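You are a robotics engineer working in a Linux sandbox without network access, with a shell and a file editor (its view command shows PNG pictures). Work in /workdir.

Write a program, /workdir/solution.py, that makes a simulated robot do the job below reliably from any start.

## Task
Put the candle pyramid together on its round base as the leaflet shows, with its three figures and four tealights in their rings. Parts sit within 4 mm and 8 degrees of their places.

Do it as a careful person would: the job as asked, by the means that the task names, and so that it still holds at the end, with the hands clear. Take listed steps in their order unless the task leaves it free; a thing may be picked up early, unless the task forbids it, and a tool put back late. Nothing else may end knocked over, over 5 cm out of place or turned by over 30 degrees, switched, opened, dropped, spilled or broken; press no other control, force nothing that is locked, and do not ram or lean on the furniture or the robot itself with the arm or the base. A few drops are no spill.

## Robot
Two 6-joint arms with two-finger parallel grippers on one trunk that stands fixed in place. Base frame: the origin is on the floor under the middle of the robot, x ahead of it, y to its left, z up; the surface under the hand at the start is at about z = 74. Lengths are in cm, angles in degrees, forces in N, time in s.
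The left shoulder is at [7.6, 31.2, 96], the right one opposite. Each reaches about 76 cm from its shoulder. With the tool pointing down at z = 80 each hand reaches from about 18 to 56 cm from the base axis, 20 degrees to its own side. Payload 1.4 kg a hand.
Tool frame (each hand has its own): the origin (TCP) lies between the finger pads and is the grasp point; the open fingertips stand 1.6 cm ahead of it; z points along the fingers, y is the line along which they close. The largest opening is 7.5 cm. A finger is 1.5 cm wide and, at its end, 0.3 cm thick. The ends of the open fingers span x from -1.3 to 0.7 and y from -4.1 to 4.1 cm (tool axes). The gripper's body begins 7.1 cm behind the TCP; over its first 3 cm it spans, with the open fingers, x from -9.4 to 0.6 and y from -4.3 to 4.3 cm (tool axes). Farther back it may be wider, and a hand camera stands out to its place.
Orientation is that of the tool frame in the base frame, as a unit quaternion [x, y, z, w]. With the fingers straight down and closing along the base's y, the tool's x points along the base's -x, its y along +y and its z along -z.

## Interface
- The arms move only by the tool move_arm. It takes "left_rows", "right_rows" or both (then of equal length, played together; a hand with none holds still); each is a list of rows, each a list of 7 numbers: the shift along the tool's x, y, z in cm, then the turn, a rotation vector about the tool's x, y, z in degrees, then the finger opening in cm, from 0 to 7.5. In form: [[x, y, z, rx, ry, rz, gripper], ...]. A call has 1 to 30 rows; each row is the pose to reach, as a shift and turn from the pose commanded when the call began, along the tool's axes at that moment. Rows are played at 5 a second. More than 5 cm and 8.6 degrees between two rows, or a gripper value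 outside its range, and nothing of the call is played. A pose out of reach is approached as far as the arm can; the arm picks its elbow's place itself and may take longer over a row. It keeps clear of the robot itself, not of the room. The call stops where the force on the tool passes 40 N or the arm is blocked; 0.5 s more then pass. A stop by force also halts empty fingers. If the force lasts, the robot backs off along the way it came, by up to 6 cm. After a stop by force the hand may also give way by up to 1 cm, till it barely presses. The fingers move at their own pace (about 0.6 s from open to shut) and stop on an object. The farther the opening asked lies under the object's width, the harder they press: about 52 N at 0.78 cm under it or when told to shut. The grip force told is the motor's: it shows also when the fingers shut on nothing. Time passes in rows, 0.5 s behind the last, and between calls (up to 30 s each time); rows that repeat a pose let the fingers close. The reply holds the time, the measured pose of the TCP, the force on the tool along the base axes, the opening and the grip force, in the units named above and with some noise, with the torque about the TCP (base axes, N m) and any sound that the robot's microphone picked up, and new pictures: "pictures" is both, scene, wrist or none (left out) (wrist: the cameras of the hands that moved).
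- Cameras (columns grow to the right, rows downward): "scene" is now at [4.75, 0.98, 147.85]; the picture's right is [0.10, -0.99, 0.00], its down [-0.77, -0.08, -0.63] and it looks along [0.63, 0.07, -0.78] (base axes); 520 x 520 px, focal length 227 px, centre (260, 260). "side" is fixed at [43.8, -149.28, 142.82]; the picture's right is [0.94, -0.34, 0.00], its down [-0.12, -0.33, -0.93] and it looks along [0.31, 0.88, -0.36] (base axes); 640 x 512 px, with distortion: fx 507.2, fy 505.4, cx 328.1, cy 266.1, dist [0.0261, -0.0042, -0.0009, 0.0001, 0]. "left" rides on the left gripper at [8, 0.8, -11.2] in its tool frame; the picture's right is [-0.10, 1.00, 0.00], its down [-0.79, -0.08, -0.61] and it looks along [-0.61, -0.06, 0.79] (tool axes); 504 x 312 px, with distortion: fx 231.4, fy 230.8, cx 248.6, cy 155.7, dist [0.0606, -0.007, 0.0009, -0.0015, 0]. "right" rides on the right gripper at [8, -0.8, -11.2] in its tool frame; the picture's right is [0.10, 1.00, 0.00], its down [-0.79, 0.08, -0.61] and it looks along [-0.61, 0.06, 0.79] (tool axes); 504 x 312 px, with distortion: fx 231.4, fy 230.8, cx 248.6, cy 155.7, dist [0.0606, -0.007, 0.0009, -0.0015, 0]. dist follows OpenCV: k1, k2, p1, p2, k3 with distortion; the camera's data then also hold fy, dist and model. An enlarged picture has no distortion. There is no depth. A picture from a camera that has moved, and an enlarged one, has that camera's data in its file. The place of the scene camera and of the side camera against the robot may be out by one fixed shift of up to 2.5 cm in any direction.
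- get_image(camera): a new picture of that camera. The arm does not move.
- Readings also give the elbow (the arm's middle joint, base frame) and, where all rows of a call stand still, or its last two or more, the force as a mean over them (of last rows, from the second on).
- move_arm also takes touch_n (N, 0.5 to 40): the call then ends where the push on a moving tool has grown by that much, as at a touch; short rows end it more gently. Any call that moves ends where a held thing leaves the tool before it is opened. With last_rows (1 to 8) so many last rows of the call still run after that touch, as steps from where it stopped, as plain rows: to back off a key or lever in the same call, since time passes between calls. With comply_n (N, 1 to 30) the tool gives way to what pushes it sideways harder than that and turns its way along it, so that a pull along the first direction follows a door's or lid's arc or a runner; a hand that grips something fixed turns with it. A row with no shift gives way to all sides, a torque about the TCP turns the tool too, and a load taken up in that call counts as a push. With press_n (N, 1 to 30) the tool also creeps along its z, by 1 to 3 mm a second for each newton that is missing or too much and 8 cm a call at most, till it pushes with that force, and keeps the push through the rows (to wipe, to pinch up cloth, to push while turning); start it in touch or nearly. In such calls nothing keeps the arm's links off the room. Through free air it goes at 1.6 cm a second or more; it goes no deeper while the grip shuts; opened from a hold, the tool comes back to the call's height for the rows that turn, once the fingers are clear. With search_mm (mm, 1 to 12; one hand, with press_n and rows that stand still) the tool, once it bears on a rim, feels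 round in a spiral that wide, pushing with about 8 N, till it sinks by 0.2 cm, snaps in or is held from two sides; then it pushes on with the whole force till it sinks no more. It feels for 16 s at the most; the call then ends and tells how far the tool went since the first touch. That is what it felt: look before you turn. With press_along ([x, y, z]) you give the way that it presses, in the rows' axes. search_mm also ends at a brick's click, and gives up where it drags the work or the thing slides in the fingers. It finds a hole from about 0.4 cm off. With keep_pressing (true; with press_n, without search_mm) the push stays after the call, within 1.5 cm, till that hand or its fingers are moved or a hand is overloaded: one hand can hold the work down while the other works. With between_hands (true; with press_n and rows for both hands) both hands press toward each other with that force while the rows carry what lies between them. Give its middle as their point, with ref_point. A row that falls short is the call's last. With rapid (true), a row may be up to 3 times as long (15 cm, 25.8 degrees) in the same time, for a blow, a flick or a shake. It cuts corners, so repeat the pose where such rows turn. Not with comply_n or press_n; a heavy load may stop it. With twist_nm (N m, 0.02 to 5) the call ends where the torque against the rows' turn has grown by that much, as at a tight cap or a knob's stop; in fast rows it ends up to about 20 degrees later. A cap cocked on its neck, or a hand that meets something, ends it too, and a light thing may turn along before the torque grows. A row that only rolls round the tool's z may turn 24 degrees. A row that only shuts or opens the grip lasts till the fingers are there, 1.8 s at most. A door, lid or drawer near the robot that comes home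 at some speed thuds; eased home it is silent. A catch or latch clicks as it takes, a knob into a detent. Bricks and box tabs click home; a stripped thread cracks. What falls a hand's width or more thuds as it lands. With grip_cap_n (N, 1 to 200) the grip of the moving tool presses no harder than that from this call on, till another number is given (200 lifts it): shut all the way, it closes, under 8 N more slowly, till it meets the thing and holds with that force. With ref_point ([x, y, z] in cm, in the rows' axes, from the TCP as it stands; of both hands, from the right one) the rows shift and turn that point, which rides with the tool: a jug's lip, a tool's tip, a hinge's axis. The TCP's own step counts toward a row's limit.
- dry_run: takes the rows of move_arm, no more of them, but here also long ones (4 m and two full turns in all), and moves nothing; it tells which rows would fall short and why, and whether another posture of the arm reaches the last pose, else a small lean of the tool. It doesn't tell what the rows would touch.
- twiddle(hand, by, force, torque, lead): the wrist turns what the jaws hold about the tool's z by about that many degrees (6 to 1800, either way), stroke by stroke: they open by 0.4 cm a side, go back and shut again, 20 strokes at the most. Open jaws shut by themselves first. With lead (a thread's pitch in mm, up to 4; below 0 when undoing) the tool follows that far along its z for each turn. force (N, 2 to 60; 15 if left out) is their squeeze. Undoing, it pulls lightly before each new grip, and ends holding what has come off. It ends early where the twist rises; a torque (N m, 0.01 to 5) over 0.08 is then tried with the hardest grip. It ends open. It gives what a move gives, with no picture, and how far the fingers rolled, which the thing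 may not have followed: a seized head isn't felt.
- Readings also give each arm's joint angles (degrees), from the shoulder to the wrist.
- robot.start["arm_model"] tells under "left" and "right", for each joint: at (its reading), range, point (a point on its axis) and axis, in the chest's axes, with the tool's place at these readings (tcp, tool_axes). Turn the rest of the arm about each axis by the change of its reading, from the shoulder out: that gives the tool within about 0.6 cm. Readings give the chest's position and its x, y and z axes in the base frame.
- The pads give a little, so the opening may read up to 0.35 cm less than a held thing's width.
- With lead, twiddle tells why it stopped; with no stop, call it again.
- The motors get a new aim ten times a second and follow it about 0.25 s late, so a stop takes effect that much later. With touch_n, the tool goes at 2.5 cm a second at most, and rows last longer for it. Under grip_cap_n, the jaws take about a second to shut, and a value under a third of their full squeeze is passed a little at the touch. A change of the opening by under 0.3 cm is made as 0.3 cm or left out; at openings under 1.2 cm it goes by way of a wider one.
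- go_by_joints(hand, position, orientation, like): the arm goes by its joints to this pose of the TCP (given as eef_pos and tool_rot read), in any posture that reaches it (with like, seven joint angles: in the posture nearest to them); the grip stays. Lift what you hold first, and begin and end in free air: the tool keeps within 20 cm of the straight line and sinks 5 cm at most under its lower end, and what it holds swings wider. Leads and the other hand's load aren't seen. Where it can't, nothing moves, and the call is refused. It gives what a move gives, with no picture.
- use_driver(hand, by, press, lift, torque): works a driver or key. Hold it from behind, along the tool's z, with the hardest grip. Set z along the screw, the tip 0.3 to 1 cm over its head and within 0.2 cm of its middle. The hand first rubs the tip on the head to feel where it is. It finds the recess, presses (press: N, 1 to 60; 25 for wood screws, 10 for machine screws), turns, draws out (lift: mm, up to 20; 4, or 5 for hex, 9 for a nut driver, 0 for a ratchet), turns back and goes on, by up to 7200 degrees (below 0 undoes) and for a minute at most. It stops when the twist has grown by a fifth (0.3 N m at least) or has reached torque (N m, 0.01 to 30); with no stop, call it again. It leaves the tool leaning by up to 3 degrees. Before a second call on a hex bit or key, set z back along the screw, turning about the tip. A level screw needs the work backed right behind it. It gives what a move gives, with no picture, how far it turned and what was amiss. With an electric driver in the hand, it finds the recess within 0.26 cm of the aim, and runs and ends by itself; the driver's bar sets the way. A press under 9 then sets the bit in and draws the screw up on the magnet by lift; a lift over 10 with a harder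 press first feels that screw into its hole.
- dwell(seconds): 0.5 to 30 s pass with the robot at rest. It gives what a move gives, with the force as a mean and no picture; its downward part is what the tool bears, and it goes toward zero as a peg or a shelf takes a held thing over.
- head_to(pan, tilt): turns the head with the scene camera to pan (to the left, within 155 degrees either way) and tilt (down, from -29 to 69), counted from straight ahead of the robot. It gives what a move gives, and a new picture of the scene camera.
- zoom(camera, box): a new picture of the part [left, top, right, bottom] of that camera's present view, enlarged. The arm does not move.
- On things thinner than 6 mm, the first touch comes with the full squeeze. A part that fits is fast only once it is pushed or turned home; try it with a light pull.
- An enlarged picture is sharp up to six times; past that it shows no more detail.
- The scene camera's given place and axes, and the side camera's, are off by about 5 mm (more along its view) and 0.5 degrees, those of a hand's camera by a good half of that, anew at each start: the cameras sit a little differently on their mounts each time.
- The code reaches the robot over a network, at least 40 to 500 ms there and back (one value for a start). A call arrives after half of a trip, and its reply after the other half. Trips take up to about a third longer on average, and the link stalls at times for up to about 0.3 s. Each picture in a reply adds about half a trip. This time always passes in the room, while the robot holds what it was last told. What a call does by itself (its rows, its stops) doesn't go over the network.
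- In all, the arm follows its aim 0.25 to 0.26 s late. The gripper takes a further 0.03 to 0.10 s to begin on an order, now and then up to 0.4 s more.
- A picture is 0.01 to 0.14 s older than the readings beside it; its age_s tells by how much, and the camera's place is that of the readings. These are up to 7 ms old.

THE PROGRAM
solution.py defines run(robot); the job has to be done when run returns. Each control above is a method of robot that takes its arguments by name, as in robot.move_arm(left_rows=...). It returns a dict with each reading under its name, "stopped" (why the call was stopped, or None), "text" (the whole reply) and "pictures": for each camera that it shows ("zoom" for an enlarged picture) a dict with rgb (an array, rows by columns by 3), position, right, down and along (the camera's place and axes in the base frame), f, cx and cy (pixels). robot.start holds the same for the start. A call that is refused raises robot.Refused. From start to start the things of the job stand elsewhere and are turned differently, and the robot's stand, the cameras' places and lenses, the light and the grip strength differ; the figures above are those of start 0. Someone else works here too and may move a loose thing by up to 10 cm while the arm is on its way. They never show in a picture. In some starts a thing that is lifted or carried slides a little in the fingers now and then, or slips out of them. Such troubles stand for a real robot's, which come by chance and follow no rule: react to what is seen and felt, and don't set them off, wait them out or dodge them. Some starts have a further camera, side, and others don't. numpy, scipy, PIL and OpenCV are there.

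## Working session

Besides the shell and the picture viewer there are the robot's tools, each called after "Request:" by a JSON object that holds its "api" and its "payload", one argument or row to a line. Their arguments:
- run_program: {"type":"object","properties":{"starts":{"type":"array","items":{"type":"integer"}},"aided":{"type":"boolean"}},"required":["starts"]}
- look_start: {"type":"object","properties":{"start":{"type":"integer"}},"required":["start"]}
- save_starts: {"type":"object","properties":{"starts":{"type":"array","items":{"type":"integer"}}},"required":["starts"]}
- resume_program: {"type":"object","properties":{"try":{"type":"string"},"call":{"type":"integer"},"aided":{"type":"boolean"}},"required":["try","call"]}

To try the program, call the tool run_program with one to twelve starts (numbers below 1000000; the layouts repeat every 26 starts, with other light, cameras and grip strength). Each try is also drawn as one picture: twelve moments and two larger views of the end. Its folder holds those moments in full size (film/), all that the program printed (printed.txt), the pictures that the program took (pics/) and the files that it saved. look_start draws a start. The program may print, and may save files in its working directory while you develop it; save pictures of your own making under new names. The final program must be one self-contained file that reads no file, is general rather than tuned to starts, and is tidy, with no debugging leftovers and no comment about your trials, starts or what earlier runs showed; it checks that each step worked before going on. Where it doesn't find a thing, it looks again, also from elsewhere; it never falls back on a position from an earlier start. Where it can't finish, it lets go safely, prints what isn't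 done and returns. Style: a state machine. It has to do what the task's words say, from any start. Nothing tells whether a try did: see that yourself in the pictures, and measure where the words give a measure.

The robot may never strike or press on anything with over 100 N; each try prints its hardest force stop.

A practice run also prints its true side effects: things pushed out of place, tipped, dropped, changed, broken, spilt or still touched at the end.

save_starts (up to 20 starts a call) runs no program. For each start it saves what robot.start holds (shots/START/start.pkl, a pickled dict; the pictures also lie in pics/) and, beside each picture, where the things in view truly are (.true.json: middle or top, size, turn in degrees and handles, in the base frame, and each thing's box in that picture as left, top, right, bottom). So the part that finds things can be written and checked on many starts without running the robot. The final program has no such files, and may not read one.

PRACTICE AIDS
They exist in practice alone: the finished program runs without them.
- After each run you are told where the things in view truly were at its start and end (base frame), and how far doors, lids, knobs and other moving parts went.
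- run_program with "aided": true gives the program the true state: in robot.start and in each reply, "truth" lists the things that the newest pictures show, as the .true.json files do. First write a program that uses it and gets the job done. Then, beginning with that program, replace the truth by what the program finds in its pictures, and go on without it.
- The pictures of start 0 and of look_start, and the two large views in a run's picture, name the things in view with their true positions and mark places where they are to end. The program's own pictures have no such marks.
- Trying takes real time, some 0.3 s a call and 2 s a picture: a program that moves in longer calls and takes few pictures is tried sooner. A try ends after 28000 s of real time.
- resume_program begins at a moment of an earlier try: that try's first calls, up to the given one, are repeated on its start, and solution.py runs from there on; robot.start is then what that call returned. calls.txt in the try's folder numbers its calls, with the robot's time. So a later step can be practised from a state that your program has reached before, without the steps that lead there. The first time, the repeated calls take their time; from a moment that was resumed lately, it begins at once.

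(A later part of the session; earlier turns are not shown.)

```bash
cd /workdir && cat src/k_job.py
```

```text
# ---------------------------------------------------------------- the job, as a state machine

HOVER = 0.4
MOST_TROUBLES, MOST_TRIES, MOST_STEPS = 14, 6, 400


class Job:
    """Each state is a method that does one step, checks it and returns the next state."""

    def __init__(self, robot):
        self.refused = robot.Refused
        self.rig = Rig(robot)
        self.world = self.rig.world
        self.arm = self.part = self.seat = self.hold = self.grip = self.stopover = self.turn = None
        self.width = self.gate = self.tries = self.setbacks = self.troubles = 0
        self.watchers, self.oriented = [], set()

    def run(self):
        state = self.prepare
        for _ in range(MOST_STEPS):
            if state is None or self.troubles > MOST_TROUBLES:
                break
            state = self.attempt(state)
        if state is not None:
            self.attempt(self.let_go)
            self.attempt(self.clear_hands)
        for seat in self.world.open_seats():
            print("Not done: a %s is not in its place." % seat.kind.name)

    def attempt(self, state):
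        try:
            return state()
        except (Trouble, self.refused) as trouble:
            print("Trouble: %s." % trouble)
            self.troubles += 1
            self.setbacks += 1
            if self.part:
                self.part.failures[self.arm, self.grip] += 1
            return self.survey if all(arm.lens for arm in self.rig.arms) else self.prepare

    def holding(self):
        return bool(self.arm and self.arm.load)

    # ------------------------------------------------------------ finding out what to do

    def prepare(self):
        for arm in self.rig.arms:
            arm.opening = 7.5
            self.rig.play(arm, between(arm.aim, parking(arm, 40), 3))
            self.rig.calibrate(arm)
            self.rig.play(arm, [parking(arm)])
        return self.survey

    def clear_hands(self):
        for arm in sorted(self.rig.arms, key=lambda arm: arm is self.arm):
            self.rig.park(arm)

    def survey(self):
        """Looks over the whole table with the hands out of the way: at the start, after trouble and at the end."""
        self.clear_hands()
        self.world.survey(self.rig.overview(), self.rig.hands())
        if self.holding():
            go_on = self.world.open_seats()[0] is self.seat and self.stopover is None and self.setbacks < 3
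            return self.carry if go_on else self.put_aside
        return self.choose if self.world.open_seats() else None

    def orient(self):
        """Lets each hand's camera find out where its arm truly stands."""
        for arm, board in zip(self.rig.arms, self.world.boards):
            if arm not in self.oriented:
                self.rig.go_to(arm, pose((36, board.place[1], 97), tool_turn(0, 15)))
                if self.rig.measure([self.rig.view(arm)]).get(board, 0) < SEEN:
                    raise Trouble("the %s hand's camera does not see its board" % arm.side)
                self.oriented.add(arm)
        return self.choose

    def choose(self):
        """Takes the next open seat, and the part and the hold that fill it most easily."""
        world = self.world
        if len(self.oriented) < 2:
            return self.orient
        if not world.open_seats():
            return self.survey
        self.seat = world.open_seats()[0]
        parts = [part for part in world.parts if part.kind is self.seat.kind and part.found and not part.seat]
        if not parts:
            return self.search
        plans = [(route(world, self.rig.arms, part, self.seat.frame), part) for part in parts]
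        (cost, (_, options, grip, turn), self.stopover), part = min(plans, key=lambda plan: plan[0][0])
        if np.isinf(cost):
            print("Trouble: no hand can bring the %s to its place." % part.kind.name)
            self.troubles, part.found = self.troubles + 2, False
            return self.search
        tool, self.width = options.best(grip, turn)
        self.part, self.arm, self.grip, self.hold = part, options.arm, grip, Body(inv(part.frame) @ tool, part)
        return self.approach

    def search(self):
        """Looks for a missing part from elsewhere, with the hands' cameras."""
        rig, world = self.rig, self.world
        part = next(part for part in world.parts if part.kind is self.seat.kind and not part.found)
        for arm in rig.arms:
            rig.park(rig.other(arm))
            arm.opening = 7.5
            for x, out, azimuth in ((36, 30, 0), (44, 14, -55), (26, 8, -30), (34, 38, 25)):
                rig.go_to(arm, pose((x, world.base.place[1] + out * arm.sign, 102), tool_turn(azimuth * arm.sign, 12)))
                view = rig.view(arm)
                rig.measure([view])
                world.find([part], view, rig.hands())
                if part.found:
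                    return self.choose
        self.troubles += 3
        raise Trouble("a %s is nowhere to be seen" % part.kind.name)

    # ------------------------------------------------------------ taking a part

    def approach(self):
        """Goes over the part, with the whole hand above its top, and measures it from there."""
        rig, arm, part = self.rig, self.arm, self.part
        rig.park(rig.other(arm))
        arm.opening = self.width + part.kind.margin
        top, lowest = apply(part.frame, part.shape.skin)[:, 2].max(), apply(self.hold.frame, GRIPPER)[:, 2].min()
        rig.go_over(arm, shifted(self.hold.frame, np.clip(top - lowest + 0.5, 2.5, 6) * UP))
        view, was = rig.view(arm), Body(part.frame)
        support = rig.measure([view], part).get(part, 1)
        if part.parent:
            part.found = support > SEEN - 0.1
        elif support < (0.8 if part.doubt is LOOSE else SEEN + 0.05):
            part.found = self.world.find_posture(view, part, rig.hands())
        if not part.found:
            raise Trouble("the %s is not where it was" % part.kind.name)
        self.world.book(part)
        as_planned = norm(part.middle - apply(was.frame, part.shape.middle)) < 0.7 and angle(part.axis, was.frame[:3, 2]) < 6
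        return self.grasp if as_planned and not part.seat else self.choose

    def grasp(self):
        rig, arm, part = self.rig, self.arm, self.part
        rig.sink(arm, shifted(self.hold.frame, 2 * UP), 1.2)
        rig.settle(arm, shifted(self.hold.frame, UP), arm.tool.place[None], 0.5)
        if rig.measure([rig.view(arm)], part).get(part, 0) < SEEN - 0.1:
            raise Trouble("the %s is not between the fingers" % part.kind.name)
        rig.settle(arm, shifted(self.hold.frame, 0.8 * UP), arm.tool.place[None], 0.15)
        rig.sink(arm, shifted(self.hold.frame, -part.kind.dip * UP))
        rig.grip(arm, 0, grip_cap_n=part.kind.squeeze)
        if abs(arm.gap + 0.1 - self.width) > 0.35:
            rig.grip(arm, self.width + part.kind.margin)
            raise Trouble("the fingers missed the %s" % part.kind.name)
        part.put(part.frame, arm.tool, LOOSE)
        part.local = shifted(part.local, (0, -apply(part.local, self.hold.local[:3, 3])[1], 0))
        arm.load, arm.width, self.setbacks = part, arm.gap, 0
        return self.carry if self.stopover is None else self.put_aside

    # ------------------------------------------------------------ putting it in

    def tool_at(self, height):
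        """The tool's pose that holds the part so far over its seat."""
        return pose(apply(self.seat.frame, height * UP), self.turn) @ inv(self.part.local)

    def height(self):
        return apply(inv(self.seat.frame), self.part.place)[2]

    def as_held(self):
        return [(inv(self.part.local), self.width, 0)]

    def watch(self, views=None):
        """Measures the part against its seat; tells whether it has kept its place in the fingers."""
        rig, part, arm = self.rig, self.part, self.arm
        radius, was = 1.8 + np.abs(part.shape.skin[:, :2]).max(), part.local
        carrier = self.world.base if views else self.seat.parent
        views = views or [rig.close_up(each, part.place + 0.6 * UP, radius) for each in self.watchers]
        for again in (False, True):
            if arm.load:
                part.doubt = spread((0.25, 0.06, 0.25), (1.5, 4, 3), arm.tool.frame[:3, :3], part.place - arm.tool.place)
            fits = rig.measure(views, carrier, part)
            if again or not arm.load or fits.get(part, 1) > SEEN - 0.1:
                break
            rig.find_in_hand(arm, views[0])
        if fits.get(carrier, 1) < SEEN - 0.1 or fits.get(part, 1) < 0.33:
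            raise Trouble("the %s or its seat does not show where it should" % part.kind.name)
        change = offset(was, part.local)
        return norm(change[:3]) < 0.8 and np.degrees(norm(change[3:])) < 7

    def carry(self):
        """Brings the part over its seat, and finds the seat with the same hand's camera."""
        rig, arm, part, seat = self.rig, self.arm, self.part, self.seat
        self.world.relax()
        options = Options(self.world, arm, part, seat.frame, self.as_held())
        if np.isinf(options.least[0, 0]):
            part.failures[arm, self.grip] += 2
            return self.put_aside
        self.turn = (options.best(0, 0)[0] @ part.local)[:3, :3]
        self.gate, self.tries = seat.gates[0], 0
        rig.park(rig.other(arm))
        rig.go_over(arm, self.tool_at(self.gate + 1.5))
        if not self.watch([rig.view(arm)]):
            return self.carry
        rig.sink(arm, self.tool_at(self.gate + 1.5), 1.0)
        return self.post_watcher

    def post_watcher(self):
        """Brings the other hand's camera to watch from the side, where there is room for it."""
        rig, helper = self.rig, self.rig.other(self.arm)
        self.watchers, helper.opening = [self.arm], 7.5
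        focus = apply(self.seat.frame, (0, 0, self.gate))
        for spot in lookouts(self.world, helper, self.arm, focus, self.world.things(self.part))[:6]:
            try:
                way = way_over(self.world, helper, spot, rig.obstacles(helper))
            except Trouble:
                continue
            rig.follow(helper, way + between(way[-1], spot, 2))
            rig.measure([rig.view(helper)], self.part)
            self.watchers.append(helper)
            break
        return self.line_up

    def line_up(self):
        """Holds the part just over its gate till the cameras see it in line."""
        rig, arm, part, seat = self.rig, self.arm, self.part, self.seat
        for attempt in range(4):
            mouths = apply(part.frame, seat.mouths)
            rig.settle(arm, self.tool_at(self.gate + HOVER), mouths, seat.play, self.gate == seat.gates[0])
            if not self.watch():
                return self.carry
            aside, _, tilt = seat.miss(part)
            if aside < seat.play * (1.3 + attempt / 3) and tilt < 2.5 + attempt:
                break
        return self.lower

    def lower(self):
        """Lowers the part through its gate, stage by stage, and checks that it goes along."""
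        rig, arm, seat = self.rig, self.arm, self.seat
        following = [gate for gate in seat.gates if gate < self.gate]
        end = following[0] + 1.0 if following else -seat.press
        sunk = seat.sunk(hand_points(inv(self.part.local)[None], arm.gap)[..., 2].min())
        for stage, height in enumerate([*np.arange(self.gate - 0.8, end + 0.7, -2.5), end]):
            rig.sink(arm, self.tool_at(height), 0.8 if stage else 0.25)
            allowed = height + 0.5 if height > 0 else sunk
            if self.height() > allowed:
                rig.wiggle(arm, 0.45)
            if self.height() > allowed:
                return self.back_off
        if following:
            self.gate = following[0]
            return self.line_up
        self.watch()
        aside, over, tilt = seat.miss(self.part)
        return self.release if aside < 0.5 and over < sunk + 0.08 and tilt < 8 else self.back_off

    def back_off(self):
        self.tries += 1
        self.rig.follow(self.arm, between(self.arm.tool.frame, self.tool_at(self.gate + 1.2), 1.0))
        if self.tries >= MOST_TRIES:
            print("Trouble: the %s does not go in as it is held." % self.part.kind.name)
            self.troubles += 1
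            self.part.failures[self.arm, self.grip] += 2
            return self.put_aside
        return self.line_up if self.watch() else self.carry

    def open_hand(self, frame, parent, doubt):
        """Lets the part go, to rest at a frame, and rises from it."""
        self.arm.load = None
        self.part.put(frame, parent, doubt)
        self.rig.grip(self.arm, self.width + self.part.kind.margin)
        self.rig.go_over(self.arm, self.arm.tool.frame)

    def release(self):
        """Lets go, and looks whether the part sits; one that does not will be taken again."""
        self.world.relax()
        self.open_hand(pose(self.seat.place, self.turn), self.seat.parent, RELEASED)
        self.watch()
        self.world.book(self.part)
        return self.choose

    # ------------------------------------------------------------ setting it down

    def put_aside(self):
        """Sets the part down on the bare table, to take it anew."""
        rig, world, arm, part = self.rig, self.world, self.arm, self.part
        rig.park(rig.other(arm))
        planned = [] if self.stopover is None else [self.stopover]
        for frame in planned + stopovers(world, part, False) + stopovers(world, part, True):
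            options = landing(world, arm, part, frame, self.as_held())
            if np.isfinite(options.least[0, 0]):
                break
        else:
            raise Trouble("there is no place to set the %s down" % part.kind.name)
        goal = options.best(0, 0)[0] @ part.local
        rig.go_over(arm, shifted(goal @ inv(part.local), 1.5 * UP))
        rig.measure([rig.view(arm)], part)
        rig.sink(arm, shifted(goal @ inv(part.local), -0.2 * UP))
        self.open_hand(pose(np.append(part.place[:2], frame[2, 3]), swing(part.axis, frame[:3, 2]) @ part.frame[:3, :3]), None, LOOSE)
        return self.choose

    def let_go(self):
        """Gives up what the hand holds without dropping it."""
        if self.holding():
            self.stopover = None
            self.put_aside()


def run(robot):
    Job(robot).run()
```

```bash
cd /workdir && cat src/f_world.py src/g_kin.py
```

```text
# ---------------------------------------------------------------- the table and what is on it

SEEN = 0.55


class Trouble(Exception):
    """Something is not as expected."""


class World:
    """The things on the table, in a frame that the head camera lays down."""

    def __init__(self):
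        self.base, self.boards = Thing(base_shape()), [Thing(board_shape(holders)) for holders in (True, False)]
        self.grounds = [self.base] + self.boards
        self.parts = [Part(kind) for kind in (SPINDLE, TURNTABLE, PILLAR, PILLAR, BEAM, FAN, *[TEALIGHT] * 4, SNOWMAN, FIR, FIR)]
        self.spindle, self.turntable = self.parts[:2]
        self.head = Body(np.eye(4))
        self.known = False
        self.seats = [
            *[Seat(TEALIGHT, self.base, (*RINGS[k], BASE_TOP + 0.04), [0.56], 0.07, ring=True) for k in (1, 2, 0, 3)],
            Seat(SPINDLE, self.base, (0, 0, SOCKET_TOP - FOOT), [FOOT]),
            Seat(TURNTABLE, self.spindle, (0, 0, 1.65), [11.65]),
            *[Seat(kind, self.turntable, (*NESTS[k], PLATE_TOP), [0.47], 0.045, ring=True, press=0.05)
              for kind, k in ((FIR, 2), (FIR, 0), (SNOWMAN, 1))],
            *[Seat(PILLAR, self.base, (*at, SOCKET_TOP - FOOT), [FOOT]) for at in SOCKETS],
            Seat(BEAM, self.base, (0, 0, 10.5), [4.7, 1.1], 0.08, SOCKETS),
            Seat(FAN, self.spindle, (0, 0, 11.55), [1.75])]

    def things(self, *but):
        return [thing for thing in self.grounds + [p for p in self.parts if p.found] if thing not in but]

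    def sitter(self, seat):
        return next((part for part in self.parts if part.found and part.seat is seat), None)

    def open_seats(self):
        return [seat for seat in self.seats if not self.sitter(seat)]

    def seats_for(self, part):
        """The open seats for such a part whose carriers are in their places."""
        return [seat for seat in self.open_seats() if seat.kind is part.kind
                and (seat.parent is self.base or (seat.parent.found and seat.parent.seat))]

    def book(self, part):
        """Notes a part as seated if it is."""
        for seat in self.seats_for(part):
            aside, over, tilt = seat.miss(part)
            if aside < 0.25 and over < 0.25 and tilt < 5:
                turn = heading(seat.frame[:3, :3].T @ part.frame[:3, 0])
                turn = wrap(turn, 360 / part.kind.fold) if part.kind.fold else 0
                part.put(seat.frame @ pose(turn=spin(turn)), seat.parent, SPINNING if part.kind.fold > 2 else SOCKETED, seat)

    def relax(self):
        """Seated parts give way under a push, and stand upright in their places again after it."""
        for part in self.parts:
            if part.found and part.seat:
                part.local = part.seat.local @ pose(turn=spin(heading(part.local[:3, 0])))

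    def floor(self, points):
        """The height of the flat top under points."""
        height = np.full(len(points), TABLE)
        for board in self.boards:
            height[np.all(np.abs(apply(inv(board.frame), points)[:, :2]) < (14.25, 10.5), 1)] = TABLE + 1
        height[np.linalg.norm(points[:, :2] - self.base.place[:2], axis=1) < 10.8] = TABLE + BASE_TOP
        return height

    def rest(self, part, eye):
        """Slides a part along the line of sight till it rests on what is under it."""
        upright = angle(part.axis) < 1
        skin, ray = apply(part.frame, np.zeros((1, 3)) if upright else part.shape.skin), unit(part.middle - eye)
        slides = (skin[:, 2].min() - TABLE - np.arange(BASE_TOP, -0.01, -0.04)) / max(-ray[2], 0.2)
        points = (skin + slides[:, None, None] * ray).reshape(-1, 3)
        touching = np.any((points[:, 2] <= self.floor(points) + 0.01).reshape(len(slides), -1), 1)
        part.frame = shifted(part.frame, slides[np.argmax(touching)] * ray)

    def on_level(self, part):
        """Whether an upright part has the same flat top all round its foot."""
        foot = part.shape.skin[part.shape.skin[:, 2] < 0.01]
        return np.ptp(self.floor(apply(part.frame, foot + 0.3 * unit(foot)))) == 0

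    # ------------------------------------------------------------ finding things with the head camera

    def survey(self, picture, hands):
        """Finds all that a picture of the whole table shows; hands are things that may be in the way."""
        view = View(picture, Body(camera_pose(picture), self.head))
        self.relax()
        self.find_grounds(view)
        free = [part for part in self.parts if not any(part.follows(hand.parent) for hand in hands)]
        for part in free:
            if part.found:
                self.book(part)
                part.found = self.confirm(view, part, hands)
        self.find([part for part in free if not part.found], view, hands)

    def find(self, parts, view, hands):
        for part in parts:
            self.find_at_home(view, part, hands)
        for lying in (False, True):
            for part in parts:
                if not part.found:
                    self.find_anywhere(view, part, hands, lying)

    def find_grounds(self, view):
        flat = spread((0.5, 0.5, 0.01), (0.02, 0.02, 2))
        if self.known:
            fit([Sight(view, board, self.things()) for board in self.boards], {view.camera: spread((0.1,) * 3, (0.1,) * 3)})
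        for thing, sides in zip(self.grounds, ((-16, 26), (10, 52), (-42, 0))):
            if not self.known or self.match(view, thing, flat, self.things()) < 0.55:
                others = self.things() if self.known else []
                turns = range(-90, 90, 12) if thing is self.base else range(-12, 13, 6)
                tries = self.sweep(view, thing, [spin(turn) for turn in turns], sides, TABLE)
                if self.best_of(view, thing, [(frame, None, flat) for frame in tries[:4]], others) < 0.4:
                    raise Trouble("the base and its two boards are not all in view")
        if not self.known:
            free = spread((0.01, 0.01, 1.5), (0.5, 0.5, 0.01))
            for _ in range(2):
                fit([Sight(view, thing) for thing in self.grounds], {view.camera: free, **dict.fromkeys(self.grounds, 4 * flat)},
                    (5, 3, 1.8, 1.2, 0.8), scanned=())
            self.head.frame = view.camera.frame @ inv(view.read)
            view.camera.local, self.known = view.read, True
        if abs(heading(self.base.frame[:3, 0])) > 90:
            self.base.frame = self.base.frame @ pose(turn=spin(180))

    def match(self, view, thing, doubt, others):
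        """Fits one thing to a picture, and tells how well it fits."""
        sight = Sight(view, thing, others, 300)
        fit([sight], {thing: doubt})
        self.share = sight.share
        return sight.support()

    def best_of(self, view, thing, guesses, others):
        """Leaves a thing at the guess (frame, parent, doubt) that fits best."""
        best = 0.0, thing.local, thing.parent, thing.doubt
        for frame, thing.parent, doubt in guesses:
            thing.frame = frame
            support = self.match(view, thing, doubt, others) * min(1, self.share / 0.25)
            if support > best[0]:
                best = support, thing.local, thing.parent, doubt
        _, thing.local, thing.parent, doubt = best
        if isinstance(thing, Part):
            thing.doubt = doubt
        return best[0]

    def sweep(self, view, thing, turns, sides, height):
        """The frames, best first, at which the outline of a thing shows on the table."""
        cell = np.pad(np.mgrid[-7:7:0.35, -7:7:0.35].reshape(2, -1).T, ((0, 0), (0, 1)))
        probe, found = Thing(thing.shape), []
        for turn in turns:
            lowest = (thing.shape.skin @ turn[2]).min()
            for x in (26, 38, 50, 62):
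                for y in np.arange(sides[0] + 7, sides[1] + 7, 14):
                    probe.frame = pose(np.append((x, y) - (turn @ thing.shape.middle)[:2], height - lowest), turn)
                    sight = Sight(view, probe, most=150)
                    if sight.share < 0.2:
                        continue
                    shifts = view.project(probe.middle + cell) - view.project(probe.middle)
                    score = sight.score(shifts[None], 4) / (sight.weight.sum() + 3)
                    for _ in range(3):
                        best = np.argmax(score)
                        found.append((score[best], shifted(probe.frame, cell[best])))
                        score[np.linalg.norm(cell - cell[best], axis=1) < 2] = 0
        return [frame for _, frame in sorted(found, key=lambda item: -item[0])]

    def confirm(self, view, part, hands):
        """Whether a part is still where it was; one that is hidden is taken to be."""
        was = part.local
        others = self.things() + hands
        if Sight(view, part, others).share < (0.3 if part.seat else 0.12):
            return True
        seen = self.match(view, part, part.doubt, others) > (0.25 if part.seat else SEEN - 0.1)
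        part.local = was
        return seen

    def find_at_home(self, view, part, hands):
        """Looks for a part at its seats, and where its board holds it."""
        others = self.things() + hands
        for seat in self.seats_for(part):
            guesses = [(seat.frame @ pose(turn=turn), seat.parent, SOCKETED) for turn in part.kind.turns(False)]
            if self.best_of(view, part, guesses[:1] if part.kind is BEAM else guesses, others) > SEEN:
                part.found, part.seat = True, seat
                return
        board = self.boards[0]
        homes = {SPINDLE: [(*HOLDERS[0], 1.1)], PILLAR: [(*at, 1.1) for at in HOLDERS[1:]], BEAM: [(11.8, 0, 1.8)]}
        guesses = [(board.frame @ pose(at), board, STANDING if part.kind is BEAM else SOCKETED) for at in homes.get(part.kind, ())]
        part.seat = None
        part.found = self.best_of(view, part, [guess for guess in guesses if self.vacant(view, part, guess[0])], others) > SEEN

    def vacant(self, view, part, frame):
        """Whether no other part stands at a frame, or shows there and looks the same."""
        middle = apply(frame, part.shape.middle)
        ray = unit(middle - view.camera.place)
        return not any(other.distance(middle[None])[0] < 0.2 or
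                       (other.kind is part.kind and norm(np.cross(other.middle - middle, ray)) < 1.2)
                       for other in self.things(part, *self.grounds))

    def resting(self, view, part, middle, turn):
        """A guess at a part that shows at middle and rests, so turned, on the top under it."""
        probe = Thing(part.shape, pose(middle - turn @ part.shape.middle, turn))
        self.rest(probe, view.camera.place)
        if angle(probe.axis) > 1:
            return probe.frame, None, spread((0.4, 0.4, 0.1), (4, 4, 10))
        if part.kind is TEALIGHT and not self.on_level(probe):
            return probe.frame, None, spread((0.4, 0.4, 0.1), (12, 12, 3))
        return probe.frame, None, spread((0.4, 0.4, 0.02), (0.2, 0.2, 6))

    def find_anywhere(self, view, part, hands, lying):
        guesses = []
        sides = (self.boards[1].place[1] - 26, self.boards[0].place[1] + 26)
        for frame in self.sweep(view, part, part.kind.turns(lying), sides, TABLE + 0.6)[:60]:
            guess = self.resting(view, part, apply(frame, part.shape.middle), frame[:3, :3])
            fresh = all(norm(offset(other[0], guess[0]) * (1, 1, 0, 2, 2, 2)) > 0.8 for other in guesses)
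            if fresh and self.vacant(view, part, guess[0]) and len(guesses) < (8 if lying else 4):
                guesses.append(guess)
        if self.best_of(view, part, guesses, self.things() + hands) > SEEN - 0.1:
            part.found = self.find_posture(view, part, hands)

    def find_posture(self, view, part, hands):
        """Tries the ways in which a part may rest about where it shows; standing is the likeliest."""
        others, middle = self.things() + hands, part.middle
        turns = part.kind.turns(False)[:1] if part.kind.lies else []
        support = self.best_of(view, part, [(part.frame, None, part.doubt)] + [self.resting(view, part, middle, t) for t in turns], others)
        if support < 0.85 and part.kind.lies:
            standing = part.frame
            if self.best_of(view, part, [self.resting(view, part, middle, t) for t in part.kind.turns(True)], others) < support + 0.08:
                part.frame = standing
        if self.match(view, part, 0.1 * STANDING, others) < SEEN:
            return False
        if angle(part.axis) < 7:
            part.frame = pose(part.place, swing(part.axis, UP) @ part.frame[:3, :3])
        self.rest(part, view.camera.place)
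        part.put(part.frame, None, STANDING if angle(part.axis) < 1 and self.on_level(part) else LOOSE)
        return True


# ---------------------------------------------------------------- an arm's joints

SHOULDER_OUT, UPPER_ARM, FOREARM, ELBOW_SET, WRIST_LINK = 2.0, 26.4, 25.22, np.radians(13.76), 7.39
WRIST_IN_TOOL = np.array([-4.41, 0.0, -16.64])
JOINT_LOW = np.radians([-140, -88, 14, -88, -88, -118])
JOINT_HIGH = np.radians([140, 118, 175, 88, 88, 118])


def joints_for(shoulder, tools):
    """Joint angles for tool poses (any leading axes); a pose beyond reach gives a straight elbow."""
    x, z = tools[..., :3, 0], tools[..., :3, 2]
    wrist = tools[..., :3, 3] + tools[..., :3, :3] @ WRIST_IN_TOOL - shoulder
    swivel = np.arctan2(wrist[..., 1], wrist[..., 0])
    cos, sin = np.cos(swivel), np.sin(swivel)
    dip = np.arctan2(-z[..., 2], z[..., 0] * cos + z[..., 1] * sin)
    out = np.hypot(wrist[..., 0], wrist[..., 1]) - SHOULDER_OUT - WRIST_LINK * np.cos(dip)
    rise = wrist[..., 2] + WRIST_LINK * np.sin(dip)
    bend = np.arccos(np.clip((out ** 2 + rise ** 2 - UPPER_ARM ** 2 - FOREARM ** 2) / (2 * UPPER_ARM * FOREARM), -1, 1))
    lift = np.arctan2(out, rise) - np.arctan2(FOREARM * np.sin(bend), UPPER_ARM + FOREARM * np.cos(bend))
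    under = -np.stack([cos * np.sin(dip), sin * np.sin(dip), np.cos(dip)], -1)
    roll = np.arctan2(np.sum(x * np.cross(z, under), -1), np.sum(x * under, -1))
    return np.stack([swivel, lift, bend + ELBOW_SET, dip + np.pi / 2 - lift - bend - ELBOW_SET,
                     np.arcsin(np.clip(z[..., 1] * cos - z[..., 0] * sin, -1, 1)), roll], -1)


def joint_room(joints):
    """Degrees left to the nearest joint limit; a nearly straight elbow counts as a limit."""
    room = np.degrees(np.minimum(joints - JOINT_LOW, JOINT_HIGH - joints))
    room[..., 2] = (room[..., 2] - 12) / 2
    return room.min(-1)


def within_reach(shoulder, tools):
    """Poses drawn toward the shoulder as far as it takes to keep the elbow from going straight."""
    inward, pulls = unit((shoulder - apply(tools, WRIST_IN_TOOL)) * (1, 1, 0)), np.arange(0, 6, 0.05)
    tried = shifted(np.repeat(tools[None], len(pulls), 0), pulls[:, None, None] * inward)
    bent = joints_for(shoulder, tried)[..., 2] > np.radians(24)
    bent[-1] = True
    return tried[np.argmax(bent, 0), np.arange(len(tools))]


def chain(shoulder, joints):
    """Each joint's place and axis, and the tool's pose."""
    frame, places, axes = pose(shoulder), [], []
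    for before, axis, turn in (((0, 0, 0), 2, joints[0]), ((SHOULDER_OUT, 0, 0), 1, joints[1] - np.pi / 2),
                               ((UPPER_ARM, 0, 0), 1, joints[2] - ELBOW_SET), ((FOREARM, 0, 0), 1, joints[3] + ELBOW_SET),
                               ((WRIST_LINK, 0, 0), 2, joints[4]), ((0, 0, 0), 0, joints[5])):
        frame = frame @ pose(before, rot(np.eye(3)[axis] * turn))
        places.append(frame[:3, 3])
        axes.append(frame[:3, axis])
    return np.array(places), np.array(axes), frame @ pose(turn=pitch(90)) @ pose(-WRIST_IN_TOOL)
```

```bash
cd /workdir && cat src/h_arm.py src/i_plan.py
```

```text
# ---------------------------------------------------------------- an arm with its gripper and camera

def finger_shape(side):
    levels = [(1.58, 0.58, -0.66, 0.26), (-0.8, 0.51, -2.42, 0.75), (-3.8, 0.6, -5.3, 1.9), (-5.5, 0.6, -9.6, 2.55),
              (-7.1, 0.6, -9.6, 2.55)]
    rims = [[(x, side * y, z) for x in (back, front) for y in (0.01, thick)] for z, back, front, thick in levels]
    shape = Shape(0.06).hull(rims[0] + rims[1], DARK, drawn=lambda a, b: max(a[2], b[2]) > 0)
    for near, far in zip(rims[1:], rims[2:]):
        shape.hull(near + far, drawn=lambda a, b: False)
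    return shape


def palm_shape():
    shape = Shape(1.0).turned([(0, -21.5), (7.8, -21.5), (7.8, -14), (2.85, -14), (2.85, -9), (0, -9)], at=(-4.4, 0))
    for low, high in (((-9.5, -4.3, -10), (0.6, 4.3, -6.9)), ((-2, -1.2, -12.8), (8, 1.2, -11.8))):
        shape.hull(block(low, high))
    return shape


def cloud(shape):
    """Points all over a shape's surface, closer together toward the fingertips."""
    grid = np.mgrid[-10:11:1.0, -4:4.1:1.0, -10:2:1.0].reshape(3, -1).T
    points = np.vstack([shape.skin, grid[np.abs(shape.distance(grid) + 0.2) < 0.5]])
    cells = np.where(points[:, 2:] > -1, 0.1, np.where(points[:, 2:] > -7.5, 1.0, 2.0))
    return points[np.unique(np.c_[np.rint(points / cells), cells], axis=0, return_index=True)[1]]


FINGERS, PALM = [finger_shape(side) for side in (-1, 1)], palm_shape()
LENS = block((7.7, -1.9, -13.2), (9.9, 1.9, -11.0))
CLOUDS = [cloud(FINGERS[0]), cloud(FINGERS[1]), np.vstack([cloud(PALM), LENS, LENS * (1, 0, 1)])]
GRIPPER = np.vstack(CLOUDS)
SPREADS = np.concatenate([np.tile((0, side / 2, 0), (len(points), 1)) for side, points in zip((-1, 1, 0), CLOUDS)])

# What sets the true tool apart from the read one: the joints' zeros, a twist of the tool,
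# the place and heading of the world's frame, and a rest that changes along the way.
DEGREE = np.radians(1)
WAYWARD = np.r_[[0.15] * 3, [0.4 * DEGREE] * 3] ** 2
ERRORS = np.r_[np.radians([0.5, 0.5, 0.7, 1.2, 1.5, 1.5]), [0.3] * 3, [1.5 * DEGREE] * 3, 1.5, 1.5, 0.4, 0.5 * DEGREE] ** 2
MOST_LAG = np.r_[[1.2] * 3, [3 * DEGREE] * 3]


class Arm:
    def __init__(self, side, reply):
        self.side, self.sign = side, 1 if side == "left" else -1
        self.shoulder = np.array(reply["chest position"]) + (6, 30 * self.sign, 0)
        self.error, self.covariance = np.zeros(22), np.diag(np.r_[ERRORS, WAYWARD])
        self.tool = Body(np.eye(4))
        self.camera = Body(np.eye(4), self.tool)
        self.things = [Thing(shape, parent=self.tool) for shape in (*FINGERS, PALM)]
        self.read = self.aim = self.reading(reply)
        self.opening, self.lag = reply[side + "_finger_gap"], np.zeros(6)
        self.lens = self.load = None
        self.width = 0.0
        self.note(reply)

    def reading(self, reply):
        return pose(reply[self.side + "_eef_pos"], Rotation.from_quat(reply[self.side + "_tool_rot"]).as_matrix())

    def note(self, reply):
        """Takes in new readings; what was learnt on the spot fades with the way from it."""
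        read = self.reading(reply)
        way = offset(self.read, read)
        keep = np.r_[np.ones(16), np.full(6, np.exp(-norm(way[:3]) / 40 - norm(way[3:]) / 1.2))]
        self.error *= keep
        self.covariance = self.covariance * np.outer(keep, keep) + np.diag(np.r_[np.zeros(16), WAYWARD] * (1 - keep ** 2))
        self.read, self.gap, self.angles = read, reply[self.side + "_finger_gap"], list(reply[self.side + "_joint angles"])
        self.tool.local = self.truth(read)
        for finger, side in zip(self.things, (-1, 1)):
            finger.local = pose((0, side * self.gap / 2, 0))

    def motions(self, read):
        """How the tool moves with each joint."""
        places, axes, _ = chain(self.shoulder, joints_for(self.shoulder, read))
        return np.vstack([np.cross(axes, read[:3, 3] - places).T, axes.T])

    def basis(self, read):
        turn, swivel = read[:3, :3], np.r_[np.cross(UP, read[:3, 3] - (50, 0, 0)), UP]
        return np.column_stack([self.motions(read), block_diag(turn, turn), np.eye(6)[:, :3], swivel, np.eye(6)])

    def truth(self, read):
        return moved(read, self.basis(read) @ self.error)

    def reading_for(self, tool):
        read = moved(tool, offset(self.tool.frame, self.read))
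        for _ in range(3):
            read = moved(read, offset(self.truth(read), tool))
        return read

    def doubt(self):
        self.covariance[16:, 16:] += np.diag(0.05 * WAYWARD)
        basis = self.basis(self.read)
        return basis @ self.covariance @ basis.T

    def learn(self, left):
        """Takes in where a picture has put the tool, and the doubt that it left."""
        basis = self.basis(self.read)
        doubt = basis @ self.covariance @ basis.T
        gain = self.covariance @ basis.T @ np.linalg.inv(doubt)
        self.error += gain @ (offset(self.read, self.tool.frame) - basis @ self.error)
        self.covariance -= gain @ (doubt - left) @ gain.T

    def joints(self, tools):
        plain = tools @ inv(moved(np.eye(4), self.error[6:12]))
        return joints_for(self.shoulder + self.error[12:15], plain) - self.error[:6]

    def links(self, tool):
        """Points along the arm from its elbow to its wrist."""
        places = chain(self.shoulder + self.error[12:15], self.joints(tool))[0]
        return np.vstack([np.linspace(places[2], places[3], 6), places[4]])

    def tools(self, joints):
        plain = np.array([chain(self.shoulder + self.error[12:15], q + self.error[:6])[2] for q in joints])
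        return plain @ moved(np.eye(4), self.error[6:12])


# ---------------------------------------------------------------- planning

BERTH = 1.3  # a hand on its way keeps so far from things


def hand_points(tools, gaps):
    points = GRIPPER + np.reshape(gaps, (-1, 1, 1)) * SPREADS
    return apply(tools, points).astype(np.float32)


def clearances(world, points, things, slack=0.0):
    """For sets of points, the least distance to the table, to the leaflet behind the boards and to each thing."""
    behind = max(board.place[0] for board in world.boards) + 14.7
    gaps = [points[..., 2] - TABLE, behind + 0.4 * (points[..., 2] - TABLE) - points[..., 0]]
    gaps += [thing.distance(points) for thing in things]
    return np.stack([np.min(gap - slack, -1) for gap in gaps], -1)


def stand_costs(world, arm, tools, gaps, things, rises=(0, 2.5, 5, 8, 11)):
    """How hard it is for an arm to stand at each tool pose and rise from it; infinite where it cannot."""
    shape, tools = tools.shape[:-2], tools.reshape(-1, 4, 4)
    gaps = np.broadcast_to(gaps, shape).ravel()
    joints = arm.joints(tools)
    room = np.min([joint_room(arm.joints(shifted(tools, rise * UP))) for rise in (0, 3)], 0)
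    costs = np.where(room > 0, (np.maximum(12 - room, 0) / 8) ** 2 + 0.2 * joints[:, 4] ** 2 + 0.1 * joints[:, 5] ** 2, np.inf)
    slack = 0.02 * np.maximum(np.linalg.norm(GRIPPER, axis=1) - 2, 0)
    for rise in rises:
        able = np.isfinite(costs)
        if able.any():
            clear = clearances(world, hand_points(shifted(tools[able], rise * UP), gaps[able]), things, slack)
            tight = np.exp(-np.maximum(clear, 0) / 0.3).sum(1)
            costs[able] += np.where(clear.min(1) > 0.02, tight * (2 if rise < 3 else 1), np.inf)
    return costs.reshape(shape)


class Options:
    """The ways in which an arm can hold a part that is at a frame, by hold and by turn about the part's axis.

    Nothing else may come between the fingers, and over the base the arm should leave room for the other one.
    """

    def __init__(self, world, arm, part, frame, holds):
        self.arm, self.holds = arm, holds
        self.tools = frame @ part.kind.azimuths @ np.array([hold[0] for hold in holds])[:, None]
        widths, costs = np.array([hold[1:] for hold in holds]).T[:, :, None]
        things = world.things(part) + [Thing(part.shape, frame)]
        costs = stand_costs(world, arm, self.tools, widths + part.kind.margin, things) + costs / 2
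        costs += np.array([[part.failures[arm, k]] for k in range(len(holds))])
        skin, able = apply(frame, part.shape.skin), np.isfinite(costs)
        beside = [thing for thing in world.things(part, *world.grounds) if thing.distance(skin).min() > 0.25]
        straddling = clearances(world, hand_points(self.tools[able], 0), beside)[:, 2:].min(1, initial=1) < 0.1
        costs[able] += np.where(straddling, np.inf, 0)
        if norm(frame[:2, 3] - world.base.place[:2]) < 9:
            across = arm.sign * (frame[1, 3] - apply(self.tools, WRIST_IN_TOOL)[..., 1])
            costs += np.interp(across, (3, 6), (0, 14))
        self.costs = costs.reshape(len(holds), part.kind.fold or len(part.kind.azimuths), -1)
        self.least = self.costs.min(1)

    def best(self, hold, turn):
        """The tool's pose and the part's width for a hold, at the best of the turns that look alike."""
        tools = self.tools[hold].reshape(-1, self.least.shape[1], 4, 4)
        return tools[np.argmin(self.costs[hold, :, turn]), turn], self.holds[hold][1]


def link(here, there):
    """The cheapest way, as cost, options, hold and turn, to bring a part from one frame to another with one hold."""
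    best = np.inf, None, 0, 0
    for start, end in zip(here, there):
        total = start.least + end.least
        if total.min() < best[0]:
            best = total.min(), start, *np.unravel_index(np.argmin(total), total.shape)
    return best


def free_spots(world, part, count):
    """Places on the bare table where a part has room, the handiest for both arms first."""
    grid = np.pad(np.mgrid[30:47:4.0, -28:45:4.0].reshape(2, -1).T, ((0, 0), (0, 1)), constant_values=TABLE + 0.5)
    need = min(part.shape.radius, 8) + 1.5
    room = np.min([thing.distance(grid, need + 1) for thing in world.things(part)], 0)
    spots = []
    for spot in sorted(grid[room > need], key=lambda spot: norm(spot[:2] - (39, world.base.place[1] / 2))):
        if all(norm(spot - other) > 7 for other in spots):
            spots.append(spot)
    return spots[:count]


def stopovers(world, part, lying):
    """Frames at which a part can be set down on the way."""
    frames = []
    for spot in free_spots(world, part, 3 if lying or part.kind.fold else 6):
        for turn in part.kind.turns(lying)[::2]:
            frames.append(pose(np.append((spot - turn @ part.shape.middle)[:2], TABLE - (part.shape.skin @ turn[2]).min()), turn))
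    return frames


def landing(world, arm, part, frame, holds):
    """The ways to set a part down at a stopover."""
    return Options(world, arm, part, frame, [part.kind.tipped(hold) if angle(frame[:3, 2]) < 45 else hold for hold in holds])


def route(world, arms, part, goal):
    """The first leg of the cheapest way to bring a part to a goal: total cost, the leg's link and its stopover."""
    def options(frame, way=Options):
        return [way(world, arm, part, frame, part.kind.holds) for arm in arms]

    here, ends = options(part.frame), options(goal)
    leg = link(here, ends)
    best, stops = (leg[0], leg, None), []
    for lying in (False, True) if angle(part.axis) > 45 else (False,):
        if best[0] < (30 if lying else 12):
            break
        for frame in stopovers(world, part, lying):
            there = options(frame)
            onward = min([link(there, ends)[0]] + [link(there, other)[0] + cost + 8 for other, cost in stops])
            if not lying:
                there = options(frame, landing)
                stops.append((there, onward))
            leg = link(here, there)
            if leg[0] + onward + 8 < best[0]:
                best = leg[0] + onward + 8, leg, frame
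    return best


def safe_heights(world, arm, tools, things):
    """The least heights, rising once and sinking once, at which a hand and its load pass all things along a way."""
    points = hand_points(tools, max(arm.gap, arm.opening))
    if arm.load:
        points = np.hstack([points, apply(tools @ arm.load.local, arm.load.shape.skin).astype(np.float32)])
    lifts, free = np.full(len(tools), 22.0), np.ones(len(tools), bool)
    for _ in range(22):
        if not free.any():
            break
        free[free] = clearances(world, points[free] + np.float32(np.outer(lifts[free] - 1, UP))[:, None], things).min(1) > BERTH
        lifts[free] -= 1
    midway = cdist(tools[:, :2, 3], tools[[0, -1], :2, 3]).min(1) > 8
    lifts = np.maximum(lifts, midway * (TABLE + 7.5 - points[..., 2].min(1)))
    steps = np.abs(np.arange(len(tools))[:, None] - np.arange(len(tools)))
    heights = np.max(tools[:, 2, 3] + np.where(lifts < 22, lifts, 99) - 1.2 * np.maximum(steps - 2, 0), 1)
    return np.minimum(np.maximum.accumulate(heights), np.maximum.accumulate(heights[::-1])[::-1])


def way_over(world, arm, goal, things):
    """Tool poses that rise and cross to a place right over the goal; where the reach is short, they bow toward the robot."""
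    start, ways = arm.tool.frame, []
    ends = arm.joints(np.array([start, goal]))
    for bow in (0, 7, 14):
        count = int(max((norm(goal[:3, 3] - start[:3, 3]) + 1.2 * bow) / 2.4, np.degrees(np.abs(ends[1] - ends[0]).max()) / 6)) + 1
        tools = arm.tools(np.linspace(*ends, 2 * count + 1))
        tools[0], tools[-1] = start, goal
        tools[:, 0, 3] -= bow * np.sin(np.linspace(0, np.pi, len(tools)))
        tools[:, 2, 3] = safe_heights(world, arm, tools, things)
        reached = within_reach(arm.shoulder + arm.error[12:15], tools)
        strain = np.abs(reached - tools).max() + max(-2 - joint_room(arm.joints(reached)).min(), 0) / 2
        ways.append((strain + bow / 30, tools))
        if strain < 0.2:
            break
    strain, tools = min(ways, key=lambda way: way[0])
    if strain > 2.5:
        raise Trouble("there is no free way for the %s arm" % arm.side)
    return [*between(start, tools[0], 1.2), *tools[::2]]


def lookouts(world, helper, worker, focus, things):
    """Poses, the best first, from which the idle hand's camera sees a point from another side than the working one."""
    aim = np.append(focus[:2], (focus[2] + TABLE + BASE_TOP) / 2)
    tools, costs = [], []
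    for azimuth in range(-120, 121, 12):
        for lean in (22, 35, 48):
            for distance in (24, 29, 35):
                turn, sight = tool_turn(azimuth, lean), tool_turn(azimuth, lean + 23)[:, 2]
                tools.append(pose(aim - distance * sight - turn @ helper.camera.local[:3, 3], turn))
                costs.append(3 * (sight @ unit(focus - worker.camera.place)) ** 2 + distance / 12)
    tools = np.array(tools)
    costs = np.array(costs) + stand_costs(world, helper, tools, 7.5, things, (-2,))
    busy = worker.links(worker.tool.frame)
    costs[helper.sign * (apply(tools, WRIST_IN_TOOL)[:, 1] - busy[-1, 1]) < 13] = np.inf
    ring = np.array([spin(turn)[:, 0] for turn in range(0, 360, 45)])
    spots, rated = np.vstack([focus + 1.2 * ring, focus + 0.6 * ring + 0.7 * UP]), []
    for k in np.argsort(costs)[:min(70, np.isfinite(costs).sum())]:
        column = hand_points(tools[k:k + 1], 7.5)[0, ::3] + np.outer(np.arange(-12, 13, 4), UP)[:, None]
        apart = cdist(helper.links(tools[k]), busy).min() > 18 and cdist(column.reshape(-1, 3), busy).min() > 7
        if apart and min(thing.distance(column, 4).min() for thing in worker.things) > 3:
            eye = apply(tools[k], helper.camera.local[:3, 3])
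            hidden = [t.shape.hides(apply(inv(t.frame), eye), apply(inv(t.frame), spots)) for t in things + worker.things]
            rated.append((costs[k] + 6 * np.any(hidden, 0).mean(), k))
    return [tools[k] for _, k in sorted(rated)]
```

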